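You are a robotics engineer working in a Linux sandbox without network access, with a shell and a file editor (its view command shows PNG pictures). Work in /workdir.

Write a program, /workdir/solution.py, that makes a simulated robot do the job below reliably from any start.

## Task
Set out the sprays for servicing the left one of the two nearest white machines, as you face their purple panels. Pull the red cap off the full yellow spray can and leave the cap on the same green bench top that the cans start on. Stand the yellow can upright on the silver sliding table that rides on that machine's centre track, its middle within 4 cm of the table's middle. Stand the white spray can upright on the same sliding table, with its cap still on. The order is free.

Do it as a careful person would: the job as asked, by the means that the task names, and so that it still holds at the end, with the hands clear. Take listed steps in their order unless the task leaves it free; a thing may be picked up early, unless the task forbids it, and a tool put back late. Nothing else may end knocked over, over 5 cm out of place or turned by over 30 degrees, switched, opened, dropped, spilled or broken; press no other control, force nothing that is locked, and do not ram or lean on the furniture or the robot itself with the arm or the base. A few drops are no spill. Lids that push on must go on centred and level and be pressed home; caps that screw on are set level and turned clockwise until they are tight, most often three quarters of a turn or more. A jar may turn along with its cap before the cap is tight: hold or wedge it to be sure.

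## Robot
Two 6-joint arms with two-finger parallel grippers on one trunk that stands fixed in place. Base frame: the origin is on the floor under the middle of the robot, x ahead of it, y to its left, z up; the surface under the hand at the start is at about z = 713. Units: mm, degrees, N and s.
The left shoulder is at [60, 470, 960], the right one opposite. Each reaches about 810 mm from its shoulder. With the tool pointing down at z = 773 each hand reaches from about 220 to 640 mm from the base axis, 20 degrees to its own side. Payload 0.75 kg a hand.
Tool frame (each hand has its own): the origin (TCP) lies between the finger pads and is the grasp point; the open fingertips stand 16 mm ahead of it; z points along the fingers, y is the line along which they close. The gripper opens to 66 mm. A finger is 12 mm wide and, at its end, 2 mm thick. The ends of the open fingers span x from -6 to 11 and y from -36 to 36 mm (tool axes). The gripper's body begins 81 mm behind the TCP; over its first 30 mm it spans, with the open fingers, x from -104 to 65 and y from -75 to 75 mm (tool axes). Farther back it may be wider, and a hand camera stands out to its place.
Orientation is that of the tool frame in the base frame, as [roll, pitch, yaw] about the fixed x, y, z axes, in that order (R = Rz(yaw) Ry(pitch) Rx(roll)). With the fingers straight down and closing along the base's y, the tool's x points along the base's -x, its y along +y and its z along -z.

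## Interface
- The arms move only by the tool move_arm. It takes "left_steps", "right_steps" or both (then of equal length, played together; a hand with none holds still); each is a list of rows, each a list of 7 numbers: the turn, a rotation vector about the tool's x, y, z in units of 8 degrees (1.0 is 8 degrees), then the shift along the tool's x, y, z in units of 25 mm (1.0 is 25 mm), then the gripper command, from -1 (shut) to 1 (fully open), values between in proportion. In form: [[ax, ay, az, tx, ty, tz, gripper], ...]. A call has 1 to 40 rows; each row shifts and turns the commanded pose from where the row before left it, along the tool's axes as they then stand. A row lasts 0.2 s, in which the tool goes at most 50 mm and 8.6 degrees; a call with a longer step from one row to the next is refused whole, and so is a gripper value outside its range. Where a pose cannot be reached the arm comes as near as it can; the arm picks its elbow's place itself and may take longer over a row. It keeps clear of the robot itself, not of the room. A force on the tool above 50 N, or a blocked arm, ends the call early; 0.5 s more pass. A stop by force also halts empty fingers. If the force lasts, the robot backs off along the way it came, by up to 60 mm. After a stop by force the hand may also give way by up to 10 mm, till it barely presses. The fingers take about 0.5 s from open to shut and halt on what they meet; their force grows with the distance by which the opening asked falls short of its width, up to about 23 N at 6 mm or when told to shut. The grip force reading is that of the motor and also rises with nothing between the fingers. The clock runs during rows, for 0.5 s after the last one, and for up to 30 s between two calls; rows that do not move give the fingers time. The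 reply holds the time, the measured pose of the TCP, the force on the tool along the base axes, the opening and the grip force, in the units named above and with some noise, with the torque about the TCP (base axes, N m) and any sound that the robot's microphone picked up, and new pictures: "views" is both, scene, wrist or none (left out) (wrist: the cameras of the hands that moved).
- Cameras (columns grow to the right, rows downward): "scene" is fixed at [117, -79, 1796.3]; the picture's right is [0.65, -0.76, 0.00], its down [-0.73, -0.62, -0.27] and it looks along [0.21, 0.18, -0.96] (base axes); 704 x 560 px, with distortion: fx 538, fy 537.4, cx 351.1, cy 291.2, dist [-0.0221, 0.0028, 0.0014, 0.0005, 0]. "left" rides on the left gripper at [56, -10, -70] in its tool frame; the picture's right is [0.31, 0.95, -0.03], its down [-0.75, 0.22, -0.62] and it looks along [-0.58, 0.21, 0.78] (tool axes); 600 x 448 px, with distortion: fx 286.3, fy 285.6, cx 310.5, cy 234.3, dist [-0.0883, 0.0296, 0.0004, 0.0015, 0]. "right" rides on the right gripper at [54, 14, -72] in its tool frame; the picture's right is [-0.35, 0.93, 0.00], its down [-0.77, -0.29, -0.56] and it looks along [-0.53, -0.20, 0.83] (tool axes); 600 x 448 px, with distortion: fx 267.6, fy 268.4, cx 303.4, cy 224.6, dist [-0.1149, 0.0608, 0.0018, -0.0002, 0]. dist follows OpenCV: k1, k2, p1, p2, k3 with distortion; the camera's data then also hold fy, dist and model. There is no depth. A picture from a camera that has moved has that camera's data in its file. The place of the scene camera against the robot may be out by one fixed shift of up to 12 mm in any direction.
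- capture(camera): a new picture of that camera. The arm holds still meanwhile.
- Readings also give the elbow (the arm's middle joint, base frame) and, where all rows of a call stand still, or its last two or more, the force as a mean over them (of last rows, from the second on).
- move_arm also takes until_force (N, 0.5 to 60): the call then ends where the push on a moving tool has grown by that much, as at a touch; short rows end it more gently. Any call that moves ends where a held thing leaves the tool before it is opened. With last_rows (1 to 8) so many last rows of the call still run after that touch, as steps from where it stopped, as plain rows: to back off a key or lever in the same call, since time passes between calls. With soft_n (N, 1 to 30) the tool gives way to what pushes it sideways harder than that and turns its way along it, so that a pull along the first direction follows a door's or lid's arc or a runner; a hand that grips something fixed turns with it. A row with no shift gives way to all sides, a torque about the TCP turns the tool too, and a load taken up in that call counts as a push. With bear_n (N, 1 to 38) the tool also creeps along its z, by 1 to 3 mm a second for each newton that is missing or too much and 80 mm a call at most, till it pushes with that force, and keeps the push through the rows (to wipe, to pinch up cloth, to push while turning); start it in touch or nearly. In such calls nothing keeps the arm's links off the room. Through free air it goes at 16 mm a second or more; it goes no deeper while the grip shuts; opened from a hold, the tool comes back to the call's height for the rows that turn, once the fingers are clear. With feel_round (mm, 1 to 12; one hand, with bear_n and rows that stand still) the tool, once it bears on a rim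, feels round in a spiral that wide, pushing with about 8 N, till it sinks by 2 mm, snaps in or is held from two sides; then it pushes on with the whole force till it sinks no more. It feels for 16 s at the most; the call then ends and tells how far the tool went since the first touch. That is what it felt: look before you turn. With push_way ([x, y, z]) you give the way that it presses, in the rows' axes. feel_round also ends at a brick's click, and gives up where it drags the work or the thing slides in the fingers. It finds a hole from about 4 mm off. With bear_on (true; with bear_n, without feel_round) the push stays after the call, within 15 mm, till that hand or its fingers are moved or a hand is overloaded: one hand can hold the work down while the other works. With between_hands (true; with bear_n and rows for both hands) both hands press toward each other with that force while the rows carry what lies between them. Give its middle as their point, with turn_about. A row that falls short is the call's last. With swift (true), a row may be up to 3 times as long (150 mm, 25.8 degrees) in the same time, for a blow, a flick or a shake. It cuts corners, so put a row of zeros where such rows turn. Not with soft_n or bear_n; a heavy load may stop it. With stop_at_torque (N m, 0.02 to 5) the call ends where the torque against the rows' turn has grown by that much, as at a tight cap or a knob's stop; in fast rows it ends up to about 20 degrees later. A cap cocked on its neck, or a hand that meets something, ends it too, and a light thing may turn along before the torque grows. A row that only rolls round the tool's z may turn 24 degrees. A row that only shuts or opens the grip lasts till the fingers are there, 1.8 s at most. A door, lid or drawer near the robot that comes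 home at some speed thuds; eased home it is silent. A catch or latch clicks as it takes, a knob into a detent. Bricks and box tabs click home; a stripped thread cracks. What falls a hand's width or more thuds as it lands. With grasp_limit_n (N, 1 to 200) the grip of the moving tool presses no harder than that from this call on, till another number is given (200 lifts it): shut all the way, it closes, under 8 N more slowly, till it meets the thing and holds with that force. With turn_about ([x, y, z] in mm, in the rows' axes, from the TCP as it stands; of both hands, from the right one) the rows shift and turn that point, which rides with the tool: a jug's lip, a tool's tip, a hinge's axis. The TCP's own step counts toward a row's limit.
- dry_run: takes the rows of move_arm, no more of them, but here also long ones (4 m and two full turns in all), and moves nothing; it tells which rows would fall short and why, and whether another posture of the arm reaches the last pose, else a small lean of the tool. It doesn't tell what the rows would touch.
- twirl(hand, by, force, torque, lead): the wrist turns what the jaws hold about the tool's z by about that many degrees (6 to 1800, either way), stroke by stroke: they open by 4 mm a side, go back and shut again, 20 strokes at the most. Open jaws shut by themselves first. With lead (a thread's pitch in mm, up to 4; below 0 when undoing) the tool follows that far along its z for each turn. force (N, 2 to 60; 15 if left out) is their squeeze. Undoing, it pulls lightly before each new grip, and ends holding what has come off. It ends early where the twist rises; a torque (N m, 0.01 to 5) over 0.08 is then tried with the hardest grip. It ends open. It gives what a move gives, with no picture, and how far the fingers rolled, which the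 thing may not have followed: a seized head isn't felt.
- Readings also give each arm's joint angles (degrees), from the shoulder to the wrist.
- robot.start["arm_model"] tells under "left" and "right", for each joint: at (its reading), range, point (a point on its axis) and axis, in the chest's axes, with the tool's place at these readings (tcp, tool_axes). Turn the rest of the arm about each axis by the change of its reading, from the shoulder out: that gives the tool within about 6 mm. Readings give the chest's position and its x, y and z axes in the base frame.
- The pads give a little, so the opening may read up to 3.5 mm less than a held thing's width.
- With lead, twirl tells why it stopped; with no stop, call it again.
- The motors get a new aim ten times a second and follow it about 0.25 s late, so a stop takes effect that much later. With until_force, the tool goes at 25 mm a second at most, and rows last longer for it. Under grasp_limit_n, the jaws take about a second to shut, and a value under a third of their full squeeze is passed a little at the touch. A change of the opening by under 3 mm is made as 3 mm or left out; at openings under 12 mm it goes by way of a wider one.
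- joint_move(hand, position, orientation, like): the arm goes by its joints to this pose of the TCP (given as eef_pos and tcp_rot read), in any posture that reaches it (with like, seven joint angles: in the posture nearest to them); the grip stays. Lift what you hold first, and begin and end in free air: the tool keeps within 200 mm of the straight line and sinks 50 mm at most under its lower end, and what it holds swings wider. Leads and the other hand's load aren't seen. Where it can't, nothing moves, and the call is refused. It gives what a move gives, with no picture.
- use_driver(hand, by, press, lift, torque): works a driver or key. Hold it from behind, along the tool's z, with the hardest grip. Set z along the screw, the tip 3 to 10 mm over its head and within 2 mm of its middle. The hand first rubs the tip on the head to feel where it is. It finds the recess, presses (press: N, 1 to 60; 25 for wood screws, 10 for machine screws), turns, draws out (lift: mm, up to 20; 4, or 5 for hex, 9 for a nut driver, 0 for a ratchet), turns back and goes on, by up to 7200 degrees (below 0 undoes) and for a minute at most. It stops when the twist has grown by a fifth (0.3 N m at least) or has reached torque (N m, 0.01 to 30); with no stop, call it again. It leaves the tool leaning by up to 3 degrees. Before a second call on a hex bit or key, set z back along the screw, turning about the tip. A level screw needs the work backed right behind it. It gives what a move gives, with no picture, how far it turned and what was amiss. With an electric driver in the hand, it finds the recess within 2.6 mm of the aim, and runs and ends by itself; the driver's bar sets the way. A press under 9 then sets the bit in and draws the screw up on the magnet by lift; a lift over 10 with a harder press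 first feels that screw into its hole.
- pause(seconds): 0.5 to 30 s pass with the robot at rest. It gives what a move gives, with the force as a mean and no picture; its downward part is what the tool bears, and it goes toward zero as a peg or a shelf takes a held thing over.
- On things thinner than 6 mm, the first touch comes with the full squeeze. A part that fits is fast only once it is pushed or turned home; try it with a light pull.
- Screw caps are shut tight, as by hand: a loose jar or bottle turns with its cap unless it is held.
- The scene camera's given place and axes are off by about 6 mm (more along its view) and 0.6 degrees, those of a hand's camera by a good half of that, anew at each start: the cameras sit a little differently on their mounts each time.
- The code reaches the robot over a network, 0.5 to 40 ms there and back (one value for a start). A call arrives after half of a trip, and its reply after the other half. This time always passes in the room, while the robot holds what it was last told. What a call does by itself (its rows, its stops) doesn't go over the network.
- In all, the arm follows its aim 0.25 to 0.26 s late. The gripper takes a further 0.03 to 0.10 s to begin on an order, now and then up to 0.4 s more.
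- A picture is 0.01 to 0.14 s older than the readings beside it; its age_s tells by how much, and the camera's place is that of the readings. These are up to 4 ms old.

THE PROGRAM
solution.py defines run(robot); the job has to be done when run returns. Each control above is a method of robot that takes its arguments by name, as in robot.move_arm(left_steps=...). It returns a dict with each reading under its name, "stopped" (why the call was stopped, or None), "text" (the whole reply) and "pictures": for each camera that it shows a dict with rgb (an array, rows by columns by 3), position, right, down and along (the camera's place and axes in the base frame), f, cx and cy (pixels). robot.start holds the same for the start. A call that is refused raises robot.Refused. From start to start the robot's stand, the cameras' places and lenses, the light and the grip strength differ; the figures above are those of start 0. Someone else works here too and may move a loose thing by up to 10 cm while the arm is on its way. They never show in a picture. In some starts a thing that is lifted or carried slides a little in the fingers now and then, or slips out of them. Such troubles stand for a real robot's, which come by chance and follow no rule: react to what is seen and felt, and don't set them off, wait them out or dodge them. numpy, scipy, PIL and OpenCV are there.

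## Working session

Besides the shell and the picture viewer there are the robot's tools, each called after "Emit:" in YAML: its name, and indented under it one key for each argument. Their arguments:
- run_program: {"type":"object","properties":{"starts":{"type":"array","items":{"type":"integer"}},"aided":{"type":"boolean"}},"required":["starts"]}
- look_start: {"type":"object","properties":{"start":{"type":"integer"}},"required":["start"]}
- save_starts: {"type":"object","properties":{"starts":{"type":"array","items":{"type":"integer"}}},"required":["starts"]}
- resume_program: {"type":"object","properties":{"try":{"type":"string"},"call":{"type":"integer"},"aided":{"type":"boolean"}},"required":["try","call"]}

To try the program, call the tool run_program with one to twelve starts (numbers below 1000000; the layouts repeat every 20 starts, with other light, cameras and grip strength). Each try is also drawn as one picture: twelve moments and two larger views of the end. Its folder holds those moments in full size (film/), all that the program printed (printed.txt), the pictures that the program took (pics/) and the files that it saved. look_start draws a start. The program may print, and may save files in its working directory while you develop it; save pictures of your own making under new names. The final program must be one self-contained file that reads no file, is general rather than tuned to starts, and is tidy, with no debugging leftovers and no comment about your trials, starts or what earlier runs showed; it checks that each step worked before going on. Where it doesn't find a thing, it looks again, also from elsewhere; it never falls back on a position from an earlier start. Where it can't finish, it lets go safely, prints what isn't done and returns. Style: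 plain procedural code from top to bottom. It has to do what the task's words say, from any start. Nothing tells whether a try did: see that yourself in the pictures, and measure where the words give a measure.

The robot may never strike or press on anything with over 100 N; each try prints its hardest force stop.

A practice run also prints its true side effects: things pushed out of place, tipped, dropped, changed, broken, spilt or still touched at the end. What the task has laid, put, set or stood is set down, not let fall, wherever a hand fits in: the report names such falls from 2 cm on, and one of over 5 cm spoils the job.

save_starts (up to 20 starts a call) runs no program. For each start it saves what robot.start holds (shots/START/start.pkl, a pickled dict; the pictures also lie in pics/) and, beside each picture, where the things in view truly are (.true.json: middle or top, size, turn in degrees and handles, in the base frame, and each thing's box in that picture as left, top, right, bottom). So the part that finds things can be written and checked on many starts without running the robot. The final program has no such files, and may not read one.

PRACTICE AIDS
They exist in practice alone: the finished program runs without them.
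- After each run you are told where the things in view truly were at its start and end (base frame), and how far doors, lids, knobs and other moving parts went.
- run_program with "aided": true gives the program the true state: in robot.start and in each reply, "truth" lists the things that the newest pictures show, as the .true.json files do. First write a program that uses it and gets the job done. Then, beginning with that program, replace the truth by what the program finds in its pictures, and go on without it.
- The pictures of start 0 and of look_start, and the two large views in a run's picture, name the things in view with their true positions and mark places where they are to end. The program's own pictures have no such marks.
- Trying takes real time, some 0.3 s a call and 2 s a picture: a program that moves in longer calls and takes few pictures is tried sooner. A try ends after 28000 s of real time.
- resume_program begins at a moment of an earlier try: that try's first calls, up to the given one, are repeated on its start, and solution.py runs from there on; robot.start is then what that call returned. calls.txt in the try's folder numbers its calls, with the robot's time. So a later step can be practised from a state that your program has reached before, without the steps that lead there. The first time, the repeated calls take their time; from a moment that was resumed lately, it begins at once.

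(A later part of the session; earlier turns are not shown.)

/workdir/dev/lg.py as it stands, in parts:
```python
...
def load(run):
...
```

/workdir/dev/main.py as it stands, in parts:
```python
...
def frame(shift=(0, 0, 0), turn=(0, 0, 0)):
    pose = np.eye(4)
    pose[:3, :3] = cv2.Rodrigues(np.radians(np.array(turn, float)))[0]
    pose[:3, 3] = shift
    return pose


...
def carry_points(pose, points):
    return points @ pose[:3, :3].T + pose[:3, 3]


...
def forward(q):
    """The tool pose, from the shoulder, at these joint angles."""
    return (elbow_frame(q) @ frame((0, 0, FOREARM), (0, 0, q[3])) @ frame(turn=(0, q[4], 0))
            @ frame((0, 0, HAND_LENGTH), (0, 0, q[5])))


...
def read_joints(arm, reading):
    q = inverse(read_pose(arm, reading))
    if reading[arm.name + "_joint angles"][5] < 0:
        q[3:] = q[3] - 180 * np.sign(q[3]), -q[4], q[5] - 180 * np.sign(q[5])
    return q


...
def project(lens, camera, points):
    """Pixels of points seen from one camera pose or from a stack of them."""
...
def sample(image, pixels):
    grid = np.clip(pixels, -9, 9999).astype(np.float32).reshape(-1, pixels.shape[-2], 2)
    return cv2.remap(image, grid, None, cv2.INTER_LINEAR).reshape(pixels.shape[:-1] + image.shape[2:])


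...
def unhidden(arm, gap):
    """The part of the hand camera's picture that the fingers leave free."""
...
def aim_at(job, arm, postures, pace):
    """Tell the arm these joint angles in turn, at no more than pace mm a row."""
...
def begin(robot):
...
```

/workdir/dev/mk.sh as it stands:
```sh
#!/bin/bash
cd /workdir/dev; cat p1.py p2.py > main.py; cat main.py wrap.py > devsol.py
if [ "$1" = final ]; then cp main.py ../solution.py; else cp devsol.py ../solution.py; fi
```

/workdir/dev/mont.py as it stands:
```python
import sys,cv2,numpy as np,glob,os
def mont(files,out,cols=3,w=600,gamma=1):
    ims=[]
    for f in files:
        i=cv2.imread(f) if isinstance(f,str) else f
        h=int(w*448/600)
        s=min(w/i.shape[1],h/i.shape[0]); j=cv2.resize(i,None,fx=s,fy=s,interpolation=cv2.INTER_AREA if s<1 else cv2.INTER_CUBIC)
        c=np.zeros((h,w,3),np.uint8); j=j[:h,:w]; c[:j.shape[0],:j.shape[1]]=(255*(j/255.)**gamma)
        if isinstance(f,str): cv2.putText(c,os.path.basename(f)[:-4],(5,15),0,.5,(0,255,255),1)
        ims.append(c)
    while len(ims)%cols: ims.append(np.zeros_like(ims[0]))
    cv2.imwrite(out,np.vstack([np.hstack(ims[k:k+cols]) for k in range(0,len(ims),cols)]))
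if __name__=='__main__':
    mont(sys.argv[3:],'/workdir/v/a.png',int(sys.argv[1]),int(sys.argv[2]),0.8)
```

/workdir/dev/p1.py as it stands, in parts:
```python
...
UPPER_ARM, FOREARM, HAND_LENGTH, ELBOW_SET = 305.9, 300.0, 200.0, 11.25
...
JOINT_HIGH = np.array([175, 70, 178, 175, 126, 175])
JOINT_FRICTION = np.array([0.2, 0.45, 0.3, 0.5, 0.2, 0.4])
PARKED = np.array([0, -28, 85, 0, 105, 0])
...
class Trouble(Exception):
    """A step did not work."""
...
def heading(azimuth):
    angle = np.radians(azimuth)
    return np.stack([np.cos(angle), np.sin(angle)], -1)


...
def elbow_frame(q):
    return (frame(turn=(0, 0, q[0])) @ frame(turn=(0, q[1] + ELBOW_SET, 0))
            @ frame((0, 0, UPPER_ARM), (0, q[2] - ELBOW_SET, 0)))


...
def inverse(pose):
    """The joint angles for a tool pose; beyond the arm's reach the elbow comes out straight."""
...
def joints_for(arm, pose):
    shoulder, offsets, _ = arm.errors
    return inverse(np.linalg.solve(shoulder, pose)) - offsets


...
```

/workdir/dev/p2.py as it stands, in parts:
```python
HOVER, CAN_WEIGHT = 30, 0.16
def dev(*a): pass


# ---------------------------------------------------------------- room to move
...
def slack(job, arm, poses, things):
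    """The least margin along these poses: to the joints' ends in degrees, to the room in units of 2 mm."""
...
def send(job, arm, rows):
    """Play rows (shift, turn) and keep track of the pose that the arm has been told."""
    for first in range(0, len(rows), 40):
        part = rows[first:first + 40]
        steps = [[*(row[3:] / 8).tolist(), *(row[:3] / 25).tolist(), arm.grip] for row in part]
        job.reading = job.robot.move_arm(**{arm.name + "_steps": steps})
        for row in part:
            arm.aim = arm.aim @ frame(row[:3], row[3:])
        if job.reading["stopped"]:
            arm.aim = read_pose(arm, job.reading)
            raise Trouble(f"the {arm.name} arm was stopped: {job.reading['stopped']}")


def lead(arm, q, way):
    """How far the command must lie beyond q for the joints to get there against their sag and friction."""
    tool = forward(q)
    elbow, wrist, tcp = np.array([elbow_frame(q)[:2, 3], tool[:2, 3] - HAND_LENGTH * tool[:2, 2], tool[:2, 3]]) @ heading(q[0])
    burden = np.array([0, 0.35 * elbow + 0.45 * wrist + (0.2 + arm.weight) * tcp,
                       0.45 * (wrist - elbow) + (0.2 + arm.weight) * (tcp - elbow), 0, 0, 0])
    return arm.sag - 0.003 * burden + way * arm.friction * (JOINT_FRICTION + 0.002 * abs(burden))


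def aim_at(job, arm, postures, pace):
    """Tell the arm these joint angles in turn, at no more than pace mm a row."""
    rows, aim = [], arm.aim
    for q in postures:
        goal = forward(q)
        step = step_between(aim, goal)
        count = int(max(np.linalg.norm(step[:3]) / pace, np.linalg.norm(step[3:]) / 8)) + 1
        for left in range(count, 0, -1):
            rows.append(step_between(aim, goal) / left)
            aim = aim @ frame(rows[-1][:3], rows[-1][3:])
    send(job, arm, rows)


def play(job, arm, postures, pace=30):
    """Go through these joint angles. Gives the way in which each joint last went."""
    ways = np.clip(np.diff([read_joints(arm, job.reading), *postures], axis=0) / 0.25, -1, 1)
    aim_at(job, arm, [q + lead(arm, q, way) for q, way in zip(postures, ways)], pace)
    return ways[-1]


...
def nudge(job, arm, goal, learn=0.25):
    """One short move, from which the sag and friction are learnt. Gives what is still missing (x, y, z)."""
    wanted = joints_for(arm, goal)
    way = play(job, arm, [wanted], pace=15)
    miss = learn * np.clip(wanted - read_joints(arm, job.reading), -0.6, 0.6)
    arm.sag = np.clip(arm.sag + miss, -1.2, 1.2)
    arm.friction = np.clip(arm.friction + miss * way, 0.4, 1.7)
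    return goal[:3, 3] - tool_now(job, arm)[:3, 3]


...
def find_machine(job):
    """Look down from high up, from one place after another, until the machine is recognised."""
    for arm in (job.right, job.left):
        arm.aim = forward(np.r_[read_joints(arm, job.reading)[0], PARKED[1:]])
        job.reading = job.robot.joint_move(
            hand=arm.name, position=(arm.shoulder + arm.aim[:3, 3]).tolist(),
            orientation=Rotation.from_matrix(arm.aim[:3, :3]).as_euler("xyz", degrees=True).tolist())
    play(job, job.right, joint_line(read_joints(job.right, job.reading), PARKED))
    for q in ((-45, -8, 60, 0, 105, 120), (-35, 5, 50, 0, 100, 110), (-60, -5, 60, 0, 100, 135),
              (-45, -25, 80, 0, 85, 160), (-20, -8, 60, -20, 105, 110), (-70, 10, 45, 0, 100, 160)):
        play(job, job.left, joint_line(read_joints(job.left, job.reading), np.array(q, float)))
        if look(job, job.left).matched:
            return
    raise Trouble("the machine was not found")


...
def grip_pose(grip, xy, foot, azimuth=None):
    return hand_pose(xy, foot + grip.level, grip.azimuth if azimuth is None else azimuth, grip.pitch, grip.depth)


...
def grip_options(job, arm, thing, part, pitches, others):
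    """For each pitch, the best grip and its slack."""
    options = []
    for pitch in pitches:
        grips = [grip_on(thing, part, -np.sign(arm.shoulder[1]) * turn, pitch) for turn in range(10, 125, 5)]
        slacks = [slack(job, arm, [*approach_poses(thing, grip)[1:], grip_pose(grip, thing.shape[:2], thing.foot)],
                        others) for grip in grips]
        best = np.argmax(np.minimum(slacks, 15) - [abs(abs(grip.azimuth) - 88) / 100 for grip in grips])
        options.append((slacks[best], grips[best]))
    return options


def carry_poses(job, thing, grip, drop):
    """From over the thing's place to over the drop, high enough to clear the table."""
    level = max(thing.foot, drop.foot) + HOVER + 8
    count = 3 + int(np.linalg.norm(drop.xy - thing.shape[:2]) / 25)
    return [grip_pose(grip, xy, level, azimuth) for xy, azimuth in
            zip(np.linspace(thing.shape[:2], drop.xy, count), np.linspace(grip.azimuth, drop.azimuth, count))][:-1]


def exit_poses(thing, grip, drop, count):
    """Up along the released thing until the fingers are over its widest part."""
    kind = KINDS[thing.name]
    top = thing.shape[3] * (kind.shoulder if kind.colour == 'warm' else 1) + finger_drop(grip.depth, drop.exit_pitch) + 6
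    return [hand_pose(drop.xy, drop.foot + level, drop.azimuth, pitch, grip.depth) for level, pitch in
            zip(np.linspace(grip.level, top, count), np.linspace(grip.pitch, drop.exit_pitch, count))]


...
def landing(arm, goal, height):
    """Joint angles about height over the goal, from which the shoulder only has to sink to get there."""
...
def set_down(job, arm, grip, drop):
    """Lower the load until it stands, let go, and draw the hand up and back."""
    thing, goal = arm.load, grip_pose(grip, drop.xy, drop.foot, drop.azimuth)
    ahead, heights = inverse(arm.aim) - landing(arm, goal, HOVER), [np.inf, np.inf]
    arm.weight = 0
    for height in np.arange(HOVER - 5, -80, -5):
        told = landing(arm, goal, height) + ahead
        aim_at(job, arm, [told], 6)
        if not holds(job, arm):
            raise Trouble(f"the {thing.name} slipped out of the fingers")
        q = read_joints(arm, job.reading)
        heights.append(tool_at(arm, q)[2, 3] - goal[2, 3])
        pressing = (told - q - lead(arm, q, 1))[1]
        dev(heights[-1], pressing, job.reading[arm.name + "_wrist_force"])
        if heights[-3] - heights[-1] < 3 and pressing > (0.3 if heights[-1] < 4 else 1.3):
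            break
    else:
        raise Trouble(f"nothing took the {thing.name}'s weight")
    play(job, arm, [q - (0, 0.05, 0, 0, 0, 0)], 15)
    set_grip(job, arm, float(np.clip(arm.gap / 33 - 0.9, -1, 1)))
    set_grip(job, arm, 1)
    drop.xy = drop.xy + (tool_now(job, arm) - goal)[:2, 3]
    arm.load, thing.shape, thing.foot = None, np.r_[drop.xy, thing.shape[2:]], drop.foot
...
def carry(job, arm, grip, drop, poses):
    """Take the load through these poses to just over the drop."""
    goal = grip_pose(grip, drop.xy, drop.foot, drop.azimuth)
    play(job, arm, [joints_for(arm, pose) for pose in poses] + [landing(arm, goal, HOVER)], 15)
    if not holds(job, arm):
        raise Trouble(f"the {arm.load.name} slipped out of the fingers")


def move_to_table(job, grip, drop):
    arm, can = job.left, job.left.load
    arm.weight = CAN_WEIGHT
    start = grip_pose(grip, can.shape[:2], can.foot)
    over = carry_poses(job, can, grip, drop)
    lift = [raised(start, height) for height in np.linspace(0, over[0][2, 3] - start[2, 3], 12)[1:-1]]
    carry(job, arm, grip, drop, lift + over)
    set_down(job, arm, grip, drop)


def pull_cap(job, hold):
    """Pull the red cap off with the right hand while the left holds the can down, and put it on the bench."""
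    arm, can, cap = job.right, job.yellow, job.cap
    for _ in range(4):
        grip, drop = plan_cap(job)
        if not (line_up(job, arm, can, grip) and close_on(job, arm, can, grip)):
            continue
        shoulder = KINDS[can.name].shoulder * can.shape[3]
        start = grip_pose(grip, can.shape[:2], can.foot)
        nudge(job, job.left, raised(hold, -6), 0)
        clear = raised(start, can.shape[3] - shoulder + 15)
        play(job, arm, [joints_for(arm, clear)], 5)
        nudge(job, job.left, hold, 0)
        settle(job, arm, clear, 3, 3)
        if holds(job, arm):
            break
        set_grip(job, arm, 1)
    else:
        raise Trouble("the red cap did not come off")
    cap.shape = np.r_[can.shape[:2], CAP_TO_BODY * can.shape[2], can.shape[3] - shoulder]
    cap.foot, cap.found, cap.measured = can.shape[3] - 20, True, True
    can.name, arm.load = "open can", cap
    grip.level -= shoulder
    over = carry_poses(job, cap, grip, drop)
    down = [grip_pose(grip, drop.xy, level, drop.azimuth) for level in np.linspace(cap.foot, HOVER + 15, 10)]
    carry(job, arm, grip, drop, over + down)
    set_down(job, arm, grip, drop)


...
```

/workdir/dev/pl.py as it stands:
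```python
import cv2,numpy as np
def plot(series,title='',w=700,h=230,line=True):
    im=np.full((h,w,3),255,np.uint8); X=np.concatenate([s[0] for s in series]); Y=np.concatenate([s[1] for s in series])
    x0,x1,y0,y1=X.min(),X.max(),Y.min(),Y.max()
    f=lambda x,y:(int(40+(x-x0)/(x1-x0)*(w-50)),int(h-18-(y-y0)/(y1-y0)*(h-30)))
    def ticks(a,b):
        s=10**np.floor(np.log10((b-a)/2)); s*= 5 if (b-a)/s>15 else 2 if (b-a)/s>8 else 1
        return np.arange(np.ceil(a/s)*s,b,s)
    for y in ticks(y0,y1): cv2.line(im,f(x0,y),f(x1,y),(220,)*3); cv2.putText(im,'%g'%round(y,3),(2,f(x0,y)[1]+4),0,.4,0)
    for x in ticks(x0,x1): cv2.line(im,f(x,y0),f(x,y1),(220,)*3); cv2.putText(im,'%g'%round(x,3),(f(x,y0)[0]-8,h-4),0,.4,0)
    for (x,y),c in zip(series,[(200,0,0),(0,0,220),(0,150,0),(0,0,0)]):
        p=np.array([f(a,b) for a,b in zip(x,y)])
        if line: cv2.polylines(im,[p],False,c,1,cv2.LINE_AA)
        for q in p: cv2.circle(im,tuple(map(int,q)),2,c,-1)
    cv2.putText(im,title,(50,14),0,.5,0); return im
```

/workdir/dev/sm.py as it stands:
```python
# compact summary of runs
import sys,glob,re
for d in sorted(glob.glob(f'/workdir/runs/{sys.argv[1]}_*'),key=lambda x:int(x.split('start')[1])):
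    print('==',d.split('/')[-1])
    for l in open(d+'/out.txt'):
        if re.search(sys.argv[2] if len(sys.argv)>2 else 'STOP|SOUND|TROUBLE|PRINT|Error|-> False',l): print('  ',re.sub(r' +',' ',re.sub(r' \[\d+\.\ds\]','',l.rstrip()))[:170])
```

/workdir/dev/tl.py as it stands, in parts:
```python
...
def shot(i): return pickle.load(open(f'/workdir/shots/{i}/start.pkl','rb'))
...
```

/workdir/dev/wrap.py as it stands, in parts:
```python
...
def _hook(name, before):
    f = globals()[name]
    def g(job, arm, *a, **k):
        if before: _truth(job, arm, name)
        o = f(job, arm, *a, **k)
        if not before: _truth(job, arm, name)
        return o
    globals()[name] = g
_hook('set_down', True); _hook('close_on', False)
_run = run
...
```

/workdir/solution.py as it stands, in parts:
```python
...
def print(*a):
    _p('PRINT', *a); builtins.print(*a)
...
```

```bash
cd /workdir; tail -4 runs/010_start3/calls.txt; cd dev; python3 lg.py 010_start3 128 135; python3 - <<'E'
from lg import *
L,out=load('010_start3')
print(np.array(L[162][1]['left_steps'])[:9,3:6]*25)
last=[o for o in out if o[1]=='left'][-2]; print(last[0],last[2].tolist(), M.read_joints(M.begin(type('R',(),{'start':L[0][2]})).left,L[161][2]), out[-1][3], L[161][2]['t'],L[162][2]['t'])
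src=open('main.py').read()
open('../solution.py','w').write(src+f'''
def run(robot):
    np.set_printoptions(precision=1,suppress=True)
    arm=SimpleNamespace(name='left',shoulder=np.array([60,470,960.]),grip=-1)
    job=SimpleNamespace(robot=robot,reading=robot.start)
    qc=np.array({last[2].tolist()}); arm.aim=forward(qc); q0=read_joints(arm,job.reading)
    for k in range(1,14):
        t=q0-(0,k,0,0,0,0)+(0,0,0,0,0,0)
        try: aim_at(job,arm,[t],15)
        except Trouble as e: print(e); break
        print(k,read_joints(arm,job.reading)-q0,job.reading['left_wrist_force'])
''')
E
cd ..; python3 dev/mont.py 3 500 runs/010_start6/pics/0{06,08,10,13,15,18}_left.png
```

```text
159 219.3 s move_arm
160 221.6 s move_arm
161 227.0 s move_arm
162 229.0 s move_arm
128 r [16.3 88.8 45.7 57.3] [ 0.1 -0.2  0.   0.3 -0.2  0.1] d [-0.5  1.2  2.2] F [2.4 0.7 7. ] 
129 r [16.8 89.5 46.2 56.6] [ 0.1 -0.2 -0.1 -0.  -0.1  0.5] d [-0.   0.9  2.3] F [3.  1.8 6.5] 
130 r [16.5 90.2 46.4 55.9] [ 0.1 -0.5  0.3  0.2 -0.2 -0.1] d [-1.3  0.3  2.8] F [4.  2.6 6.3] 
131 r [16.4 90.3 46.5 56. ] [ 0.1 -0.6  0.1  0.3 -0.1 -0.1] d [-1.3  0.6  4.7] F [6.2 3.8 4.8] 
132 r [16.4 90.3 46.5 56. ] [ 0.1 -0.5  0.   0.  -0.1  0.4] d [-0.8  0.4  4.7] F [2.1 3.4 4.4] 
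133 r [16.4 90.3 46.5 56. ] [ 0.1 -0.5 -0.   0.  -0.1  0.4] d [-0.5  0.5  4.6] F [ 1.4 -0.5  4.5] 
135 l [  46.8   73.  -109.6   39. ] [-0.1  0.2 -1.   0.   0.3  0. ] d [-0.2 -3.6  5.9] F [-11.4  13.1   6.6] 
[[-10.2   0.6  -3.7]
 [-10.2   0.7  -3.6]
 [-10.2   0.7  -3.6]
 [ -9.9   0.3  -1.2]
 [ -9.9   0.3  -1.2]
 [ -9.9   0.3  -1.1]
 [-11.    0.4  -2.6]
 [-11.    0.4  -2.6]
 [-10.9   0.4  -2.6]]
137 [-51.148795134372946, 43.48229260135203, 73.23352626402651, -107.93188458953517, 38.19655531009447, 123.635350913099] [ -51.2   46.3   74.  -108.    38.2  123.8] [ -51.    45.2   73.6 -100.8   36.4  116.2] 227.0 229.0
```

View /workdir/v/a.png

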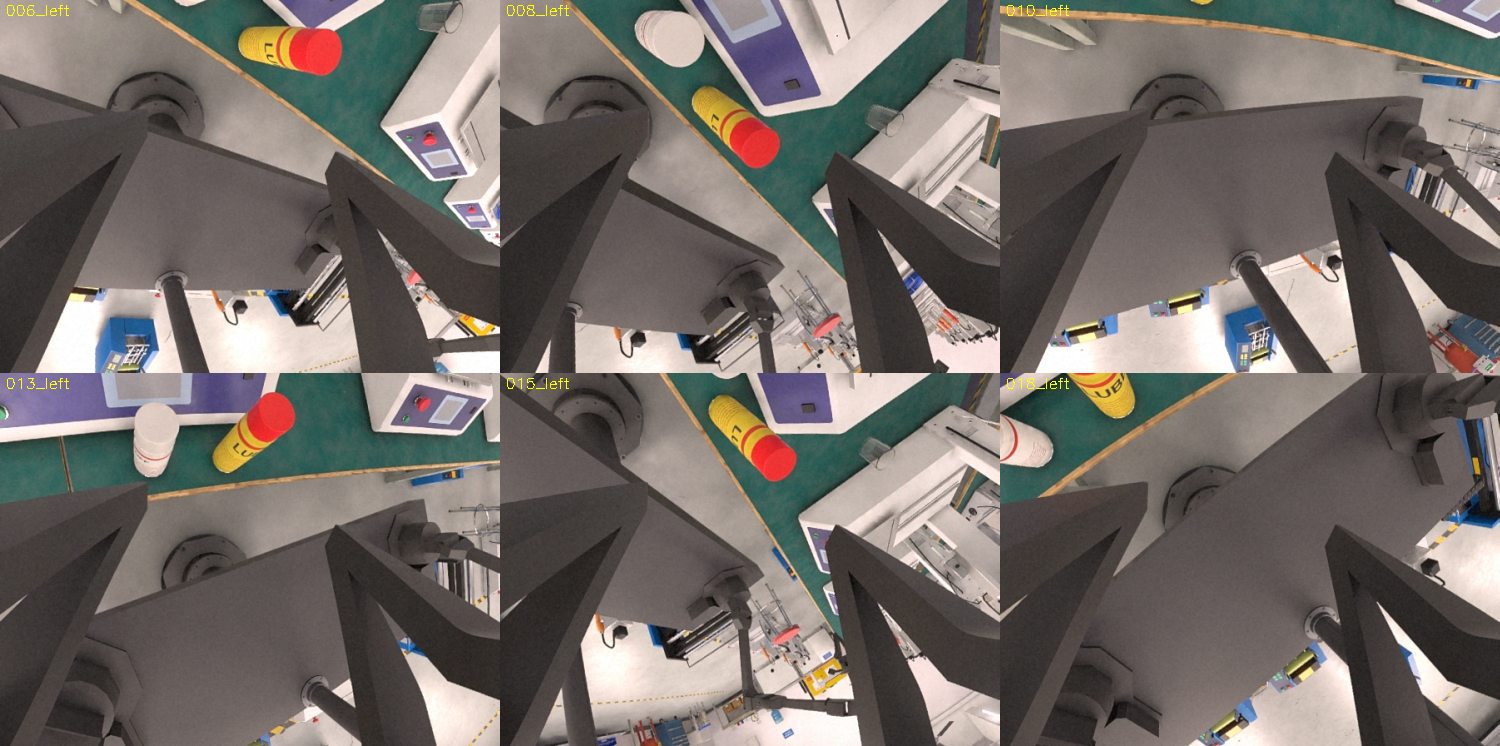

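Emit:
resume_program:
  try: "010_start3"
  call: 161

```text
start 3: the program ran to its end; ended at 233 s after 8 calls; force stops 1, the hardest at 50 N; side effects: oil spray is still touched; picture: runs/011_start3/film.png
truly, at the start (base frame, mm): lubricant can middle [394.0, -96.0, 897.0], turned -73.0 degrees; first finished robot table middle [677.0, 119.0, 977.0], slid to 0.0 (shut 0.0, open 301.0); flux cleaner can middle [386.0, 80.0, 872.0], turned 166.0 degrees; can cap middle [386.0, 80.0, 951.0], turned 166.0 degrees; can cap middle [394.0, -96.0, 1002.0], turned -73.0 degrees; second finished robot emergency stop middle [523.0, -674.0, 925.0], slid to 0.0 (shut 0.0, open 8.0); first finished robot emergency stop middle [484.0, 320.0, 925.0], slid to 0.0 (shut 0.0, open 8.0); second finished robot start button middle [499.0, -676.0, 864.0], slid to -0.0 (shut 0.0, open 4.0); first finished robot start button middle [461.0, 319.0, 864.0], slid to -0.0 (shut 0.0, open 4.0)
truly, at the end (base frame, mm): lubricant can middle [393.0, -93.0, 898.0], turned -73.0 degrees; first finished robot table middle [677.0, 119.0, 977.0], slid to 0.0 (shut 0.0, open 301.0); flux cleaner can middle [683.0, 253.0, 1079.0], turned -147.0 degrees; can cap middle [406.0, -227.0, 802.0], turned -74.0 degrees; second finished robot emergency stop middle [523.0, -674.0, 925.0], slid to 0.0 (shut 0.0, open 8.0); first finished robot start button middle [461.0, 319.0, 864.0], slid to -0.0 (shut 0.0, open 4.0)
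truly, parts that move: first finished robot table slides from 0 (shut) to 301 (open) mm: 0 at the start, 0 to 0 on the way, 0 at the end; second finished robot emergency stop slides from 0 (shut) to 8 (open) mm: 0 at the start, 0 to 0 on the way, 0 at the end; first finished robot emergency stop slides from 0 (shut) to 8 (open) mm: 0 at the start, 0 to 0 on the way, 0 at the end; second finished robot start button slides from 0 (shut) to 4 (open) mm: -0 at the start, -0 to -0 on the way, -0 at the end; first finished robot start button slides from 0 (shut) to 4 (open) mm: -0 at the start, -0 to -0 on the way, -0 at the end
1 [ 0.  -0.   0.2 -0.4  0.2  0.5] [13.0, -19.1, 1.4]
2 [ 0.1 -0.2  0.4 -0.2  0.3  0.4] [13.4, -17.4, -0.3]
3 [ 0.1 -0.3  0.5 -0.   0.3  0.2] [15.0, -19.8, -3.4]
4 [ 0.1 -0.6  1.  -0.1  0.3  0.5] [14.6, -17.7, -6.9]
5 [ 0.1 -0.6  1.   0.1 -0.   0.4] [17.8, -21.7, -11.5]
6 [ 0.1 -0.6  1.  -0.  -0.1  0.5] [21.8, -27.1, -16.2]
7 [ 0.1 -0.7  1.1 -0.2 -0.2  0.7] [27.7, -34.2, -22.0]
the left arm was stopped: stopped in row 1 (left hand): the force on the tool passed its limit at 50 N (the readings are from after the stop); the commanded pose is now the measured one
```

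```bash
cd /workdir/dev && cat > t17.py <<'E'
from lg import *
import pl,cv2,glob
D=[]; runs=[os.path.basename(r) for p in sys.argv[1:] for r in sorted(glob.glob(f'../runs/{p}_*'))]
for k,run in enumerate(runs):
    L,out=load(run); prev={}
    for i,n,qc,q,d,F,o in out:
        rows=L[i][1][n+'_steps']
        if n in prev and len(rows)<=4 and not o['stopped']:
            E=M.elbow_frame(q); T=M.forward(q); W=T[:3,3]-200*T[:3,2]; u=np.r_[M.heading(q[0]),0]
            D.append(np.r_[qc-q,q-prev[n],E[:3,3]@u,W@u,T[:3,3]@u,rows[0][6]<0,k,n=='left'])
        prev[n]=q
D=np.array(D); ims=[]
e,w,t=D[:,12:15].T
for j in (1,2,4,0,3,5):
    x={1:.35*e+.45*w+.2*t,2:.45*(w-e)+.2*(t-e)}.get(j,t)
    S=[]
    for ld in (0,1):
      for sg in (-1,1):
        m=(D[:,6+j]*sg>0.25)&(D[:,15]==ld); S.append((x[m],D[m,j]))
    ims.append(pl.plot(S,f'j{j}: blue neg, red pos; loaded: green neg, black pos',600,250,False))
    print(j,[np.round([np.median(s[1]),s[1].std()],2).tolist() for s in S[:2]])
    if j==1:
      for k,run in enumerate(runs):
        for a in (0,1):
          o=[]
          for sg in (-1,1):
            for lo,hi in ((0,360),(360,999)):
              m=(D[:,6+j]*sg>0.25)&(D[:,15]==0)&(D[:,16]==k)&(D[:,17]==a)&(x>lo)&(x<hi)
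              if m.any(): o.append('%+d x%.0f %.2f'%(sg,np.median(x[m]),np.median(D[m,j])))
          if o: print(' ',run,a,o)
cv2.imwrite('../v/a.png',np.hstack([np.vstack(ims[:3]),np.vstack(ims[3:])]))
E
python3 t17.py 010; python3 sm.py 010 'dev' | head -48 | cut -c1-60 | paste - - 
```

```text
1 [[-2.51, 0.53], [-0.09, 0.17]]
  010_start1 0 ['-1 x271 -1.88', '+1 x318 -0.07']
  010_start1 1 ['-1 x428 -2.55', '+1 x303 -0.14', '+1 x393 -0.03']
  010_start2 0 ['+1 x294 0.04']
  010_start2 1 ['-1 x484 -3.20', '+1 x325 -0.04', '+1 x418 -0.25']
  010_start3 0 ['-1 x321 -2.54', '+1 x344 -0.02']
  010_start3 1 ['-1 x430 -2.75', '+1 x333 -0.13', '+1 x452 -0.05']
  010_start5 0 ['-1 x225 -1.68', '+1 x263 0.13']
  010_start5 1 ['-1 x403 -2.38', '+1 x322 -0.02', '+1 x442 -0.04']
  010_start9 0 ['+1 x305 0.00']
  010_start9 1 ['-1 x458 -2.78', '+1 x288 -0.29', '+1 x395 -0.34']
2 [[-0.97, 0.41], [-0.06, 0.33]]
4 [[-0.17, 0.24], [0.31, 0.26]]
0 [[0.22, 0.0], [0.2, 0.02]]
3 [[-0.25, 0.51], [0.23, 0.5]]
5 [[-0.2, 0.47], [0.09, 0.47]]
== 010_start1	   42 dev 8.53 -0.79 (0.80 0.60 -0.30)
   43 dev 3.05 -0.82 (-2.40 1.70 -2.70)	   44 dev -1.69 -0.81 (-2.20 1.30 -1.80)
   45 dev -4.86 -0.60 (-7.00 2.90 -3.00)	   46 dev -5.04 -0.29 (-11.20 1.20 -1.40)
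   47 dev -4.97 0.08 (-2.30 1.00 2.30)	   48 dev -5.15 0.50 (-12.20 2.60 1.80)
   120 dev 26.28 0.06 (2.30 1.50 5.80)	   121 dev 21.78 0.25 (2.50 0.50 5.90)
   122 dev 16.99 0.30 (1.70 0.50 6.40)	   123 dev 12.10 0.30 (1.60 1.80 5.70)
   124 dev 6.89 0.30 (3.20 0.50 5.60)	   125 dev 1.78 0.32 (3.40 0.50 5.90)
   126 dev -1.16 0.75 (-7.60 -5.40 12.60)	   127 dev -1.11 1.45 (-10.00 -8.70 21.20)
   145 dev 26.33 -1.95 (0.40 -0.20 -8.10)	   146 dev 25.62 -1.52 (-1.30 -1.50 -4.90)
   147 dev 25.92 -1.15 (-11.10 10.00 -12.00)	   148 dev 25.79 -0.74 (-7.70 5.70 -5.40)
   149 dev 24.95 -0.37 (-8.40 5.30 -3.80)	   150 dev 17.89 -0.52 (-14.90 10.10 -8.30)
   151 dev 13.80 -0.53 (-17.10 15.10 -9.90)	   152 dev 9.65 -0.43 (-16.40 12.60 -9.50)
   153 dev 5.96 -0.32 (-8.50 7.20 -4.10)	   154 dev -0.40 -0.57 (-13.50 12.90 -8.40)
   155 dev -5.23 -0.43 (-20.10 15.60 -11.10)	   156 dev -5.18 -0.24 (-17.80 12.60 -5.20)
   157 dev -5.15 0.15 (-16.10 12.10 -3.90)	   158 dev -5.04 0.37 (-9.20 7.40 0.90)
== 010_start2	   41 dev 14.90 -1.01 (-13.40 11.10 -0.60)
   42 dev 9.42 -1.08 (-14.80 12.20 -1.00)	   43 dev 5.23 -1.05 (-18.20 13.40 -3.00)
   44 dev 2.46 -1.04 (-8.80 4.30 -0.50)	   45 dev -0.37 -0.95 (-1.40 1.30 -0.40)
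   46 dev -4.44 -0.78 (-17.00 11.50 0.70)	   47 dev -4.70 -0.68 (-15.20 10.30 2.30)
   48 dev -4.73 -0.49 (-11.10 7.10 2.70)	   49 dev -4.74 -0.17 (-11.50 7.20 5.30)
   50 dev -4.66 0.21 (-3.10 3.40 5.40)	   51 dev -4.68 0.56 (-8.30 6.00 7.60)
== 010_start3	   49 dev 18.63 -0.44 (2.70 -0.80 3.70)
   50 dev 10.84 -0.55 (-7.10 1.40 -0.50)	   51 dev 8.63 -0.33 (3.40 0.70 2.60)
   52 dev 1.94 -0.37 (-4.00 1.50 -0.40)	   53 dev -1.10 -0.14 (1.60 0.20 2.70)
```

View /workdir/v/a.png

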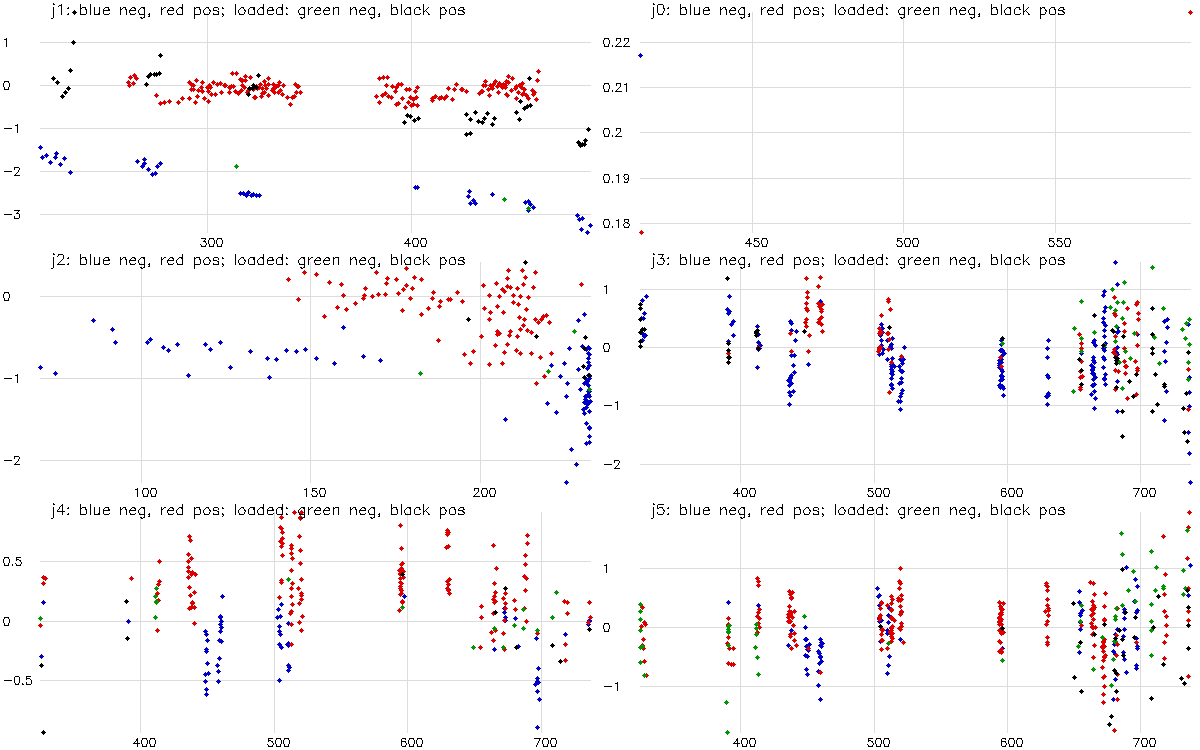

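```bash
cd /workdir/dev && cat > t20.py <<'E'
import main as M, tl, numpy as np
np.set_printoptions(precision=2,suppress=True,linewidth=200)
rng=np.random.default_rng(1)
jobs=[M.begin(type('R',(),{'start':tl.shot(i)})) for i in range(20)]
S=[]
for job in jobs:
    P=[]
    for _ in range(12):
        s=rng.uniform(.91,1.09); T=M.frame((rng.uniform(500,760),rng.uniform(-90,240),750*s+rng.normal()*8),(0,0,rng.uniform(-9,9)))
        P.append(M.carry_points(T,job.machine.points[~job.machine.slot]*s)-job.left.shoulder)
    S.append((job.left,M.unhidden(job.left,66),np.vstack(P),rng.normal(size=6)*[1,1,1,2.5,2.5,2.5]))
Q=[];V=[]
for q in (rng.uniform([-70,-50,40,-60,30,-60],[0,20,130,60,115,170],(14000,6))/5).round()*5:
    p=M.carry_points(M.forward(q),M.HAND_POINTS)+[60,470,960]
    if p[:,2].min()<1175 or p[:,0].max()>560: continue
    v=np.concatenate([M.sample(f,M.project(a.lens,M.forward(q+e)@a.mount,P)).reshape(12,-1).mean(1) for a,f,P,e in S])
    Q.append(q);V.append(v)
Q=np.array(Q);V=np.array(V);ok=V>0.9;w=np.ones(V.shape[1])
for k in range(6):
    b=(ok@w).argmax(); print(Q[b],ok[b].mean(),(M.forward(Q[b])[:3,3]+[60,470,960]).round()); w[ok[b]]*=0.1; ok[abs(Q-Q[b]).max(1)<20]=False; print('  uncovered',(w==1).mean())
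E
python3 t20.py
```

```text
[-20. -50.  80.  10. 115.  85.] 0.9666666666666667 [ 137.  475. 1296.]
  uncovered 0.03333333333333333
[-50. -45.  90.  20. 115.  55.] 0.9291666666666667 [ 174.  431. 1246.]
  uncovered 0.0125
[-30. -25.  50.  40. 110. 120.] 0.8416666666666667 [ 255.  497. 1406.]
  uncovered 0.0
[-45. -45.  40.  40. 105. 165.] 0.7333333333333333 [ 117.  589. 1475.]
  uncovered 0.0
[-30. -25.  65.  30. 110.  95.] 0.8541666666666666 [ 281.  451. 1330.]
  uncovered 0.0
[-45. -45. 105.  30.  95.  85.] 0.6958333333333333 [ 244.  427. 1206.]
  uncovered 0.0
```

```bash
cd /workdir/dev && python3 - <<'E'
s=open('p1.py').read()
s=s.replace("JOINT_FRICTION = np.array([0.2, 0.45, 0.3, 0.5, 0.2, 0.4])","JOINT_FRICTION = np.array([0.12, 0.25, 0.1, 0.4, 0.2, 0.25])")
open('p1.py','w').write(s)
s=open('p2.py').read()
i,j=s.index('def lead('),s.index('def aim_at')
s=s[:i]+'''def levers(q):
    """The levers, about each joint, of the arm's own weight and of its load."""
    tool = forward(q)
    elbow, tcp, along = np.array([elbow_frame(q)[:2, 3], tool[:2, 3], tool[:2, 2]]) @ heading(q[0])
    wrist = tcp - HAND_LENGTH * along
    own = 0.35 * elbow + 0.45 * wrist + 0.2 * tcp, 0.36 * (wrist - elbow) + 0.16 * (tcp - elbow)
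    return np.r_[0, own, 0, 0, 0], np.r_[0, tcp, tcp - elbow, 0, 0, 0]


def lead(arm, q, way):
    """How far the command must lie beyond q for the joints to get there against their sag and friction."""
    own, load = levers(q)
    sag = arm.sag - 0.0033 * own - 0.0016 * arm.weight * load
    return sag + way * arm.friction * (JOINT_FRICTION + abs(0.0024 * own + 0.0004 * arm.weight * load))


'''+s[j:]
s=s.replace('''            raise Trouble(f"the {arm.name} arm was stopped: {job.reading['stopped']}")
''','''            if np.any(part):
                raise Trouble(f"the {arm.name} arm was stopped: {job.reading['stopped']}")
''')
s=s.replace('''    for q in ((-45, -8, 60, 0, 105, 120), (-35, 5, 50, 0, 100, 110), (-60, -5, 60, 0, 100, 135),
              (-45, -25, 80, 0, 85, 160), (-20, -8, 60, -20, 105, 110), (-70, 10, 45, 0, 100, 160)):
''','''    for q in SEARCH_POSTURES:
''')
s=s.replace("HOVER, CAN_WEIGHT = 30, 0.16\n",'''HOVER = 30
SEARCH_POSTURES = ((-30, -25, 65, 30, 110, 95), (-20, -42, 75, 10, 115, 85), (-50, -42, 88, 20, 115, 55),
                   (-30, -25, 50, 40, 110, 120), (-45, -42, 40, 40, 105, 165), (-45, -42, 100, 30, 95, 85))
LIFTING_LEVER = 365
''')
i,j=s.index('def carry_poses('),s.index('def exit_poses')
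s=s[:i]+'''def lifting_place(job, arm, thing, grip, others):
    """The shoulder is too weak to lift a can far out: the place, back along the hand, at which it can."""
    place = thing.shape[:2]
    for _ in range(12):
        nearer = place + (0, 20 * np.sign(arm.shoulder[1]))
        if (levers(joints_for(arm, grip_pose(grip, place, thing.foot)))[0][1] < LIFTING_LEVER
                or slack(job, arm, [grip_pose(grip, nearer, thing.foot)], others) < 5):
            break
        place = nearer
    return place


def straight(grip, start, end):
    """The grip's poses from one (x, y, foot, azimuth) to another, without the first."""
    count = 3 + int(np.linalg.norm(np.subtract(end, start)) / 25)
    return [grip_pose(grip, (x, y), foot, azimuth) for x, y, foot, azimuth in np.linspace(start, end, count)[1:]]


def carry_poses(thing, grip, drop):
    """From over the lifting place to near the drop, high enough to clear the table."""
    level = max(thing.foot, drop.foot) + HOVER + 8
    return straight(grip, (*grip.lift_at, level, grip.azimuth), (*drop.xy, level, drop.azimuth))[:-1]


'''+s[j:]
s=s.replace("carry_poses(job, ","carry_poses(")
s=s.replace('''        options.append((slacks[best], grips[best]))''','''        grips[best].lift_at = lifting_place(job, arm, thing, grips[best], others) if part == "body" else thing.shape[:2]
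        options.append((slacks[best], grips[best]))''')
i,j=s.index('def move_to_table('),s.index('def pull_cap')
s=s[:i]+'''def move_to_table(job, grip, drop):
    arm, can = job.left, job.left.load
    arm.weight = 1
    start, near = (*can.shape[:2], can.foot + 5, grip.azimuth), (*grip.lift_at, can.foot + 20, grip.azimuth)
    play(job, arm, [joints_for(arm, pose) for pose in straight(grip, start, near)], 12)
    devlook(job, arm)
    play(job, arm, [joints_for(arm, pose) for pose in
                    straight(grip, near, (*grip.lift_at, drop.foot + HOVER + 8, grip.azimuth))], 15)
    devlook(job, arm)
    carry(job, arm, grip, drop, carry_poses(can, grip, drop))
    set_down(job, arm, grip, drop)


'''+s[j:]
s=s.replace("def dev(*a): pass\n","def dev(*a): pass\ndef devlook(*a): pass\n")
s=s.replace('''        pressing = (told - q - lead(arm, q, 1))[1]''','''        pressing = (told - q)[1]''').replace("(0.3 if heights[-1] < 4 else 1.3)","(0.4 if heights[-1] < 4 else 1)")
s=s.replace("ahead, heights = inverse(arm.aim) - landing(arm, goal, HOVER), [np.inf, np.inf]\n","ahead, heights = inverse(arm.aim) - landing(arm, goal, HOVER), [np.inf, np.inf]\n")
s=s.replace("np.clip(arm.sag + miss, -1.2, 1.2)","np.clip(arm.sag + miss, -0.7, 0.7)").replace("np.clip(arm.friction + miss * way, 0.4, 1.7)","np.clip(arm.friction + miss * way, 0.7, 1.4)")
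open('p2.py','w').write(s)
s=open('wrap.py').read()
s=s.replace("_hook('set_down', True);","_hook('set_down', True); _hook('devlook', True);")
open('wrap.py','w').write(s)
E
./mk.sh; (python3 t13.py 1 | grep cannot ) & python3 t13.py 0 | grep cannot; wait
```

```text
(no output)
```

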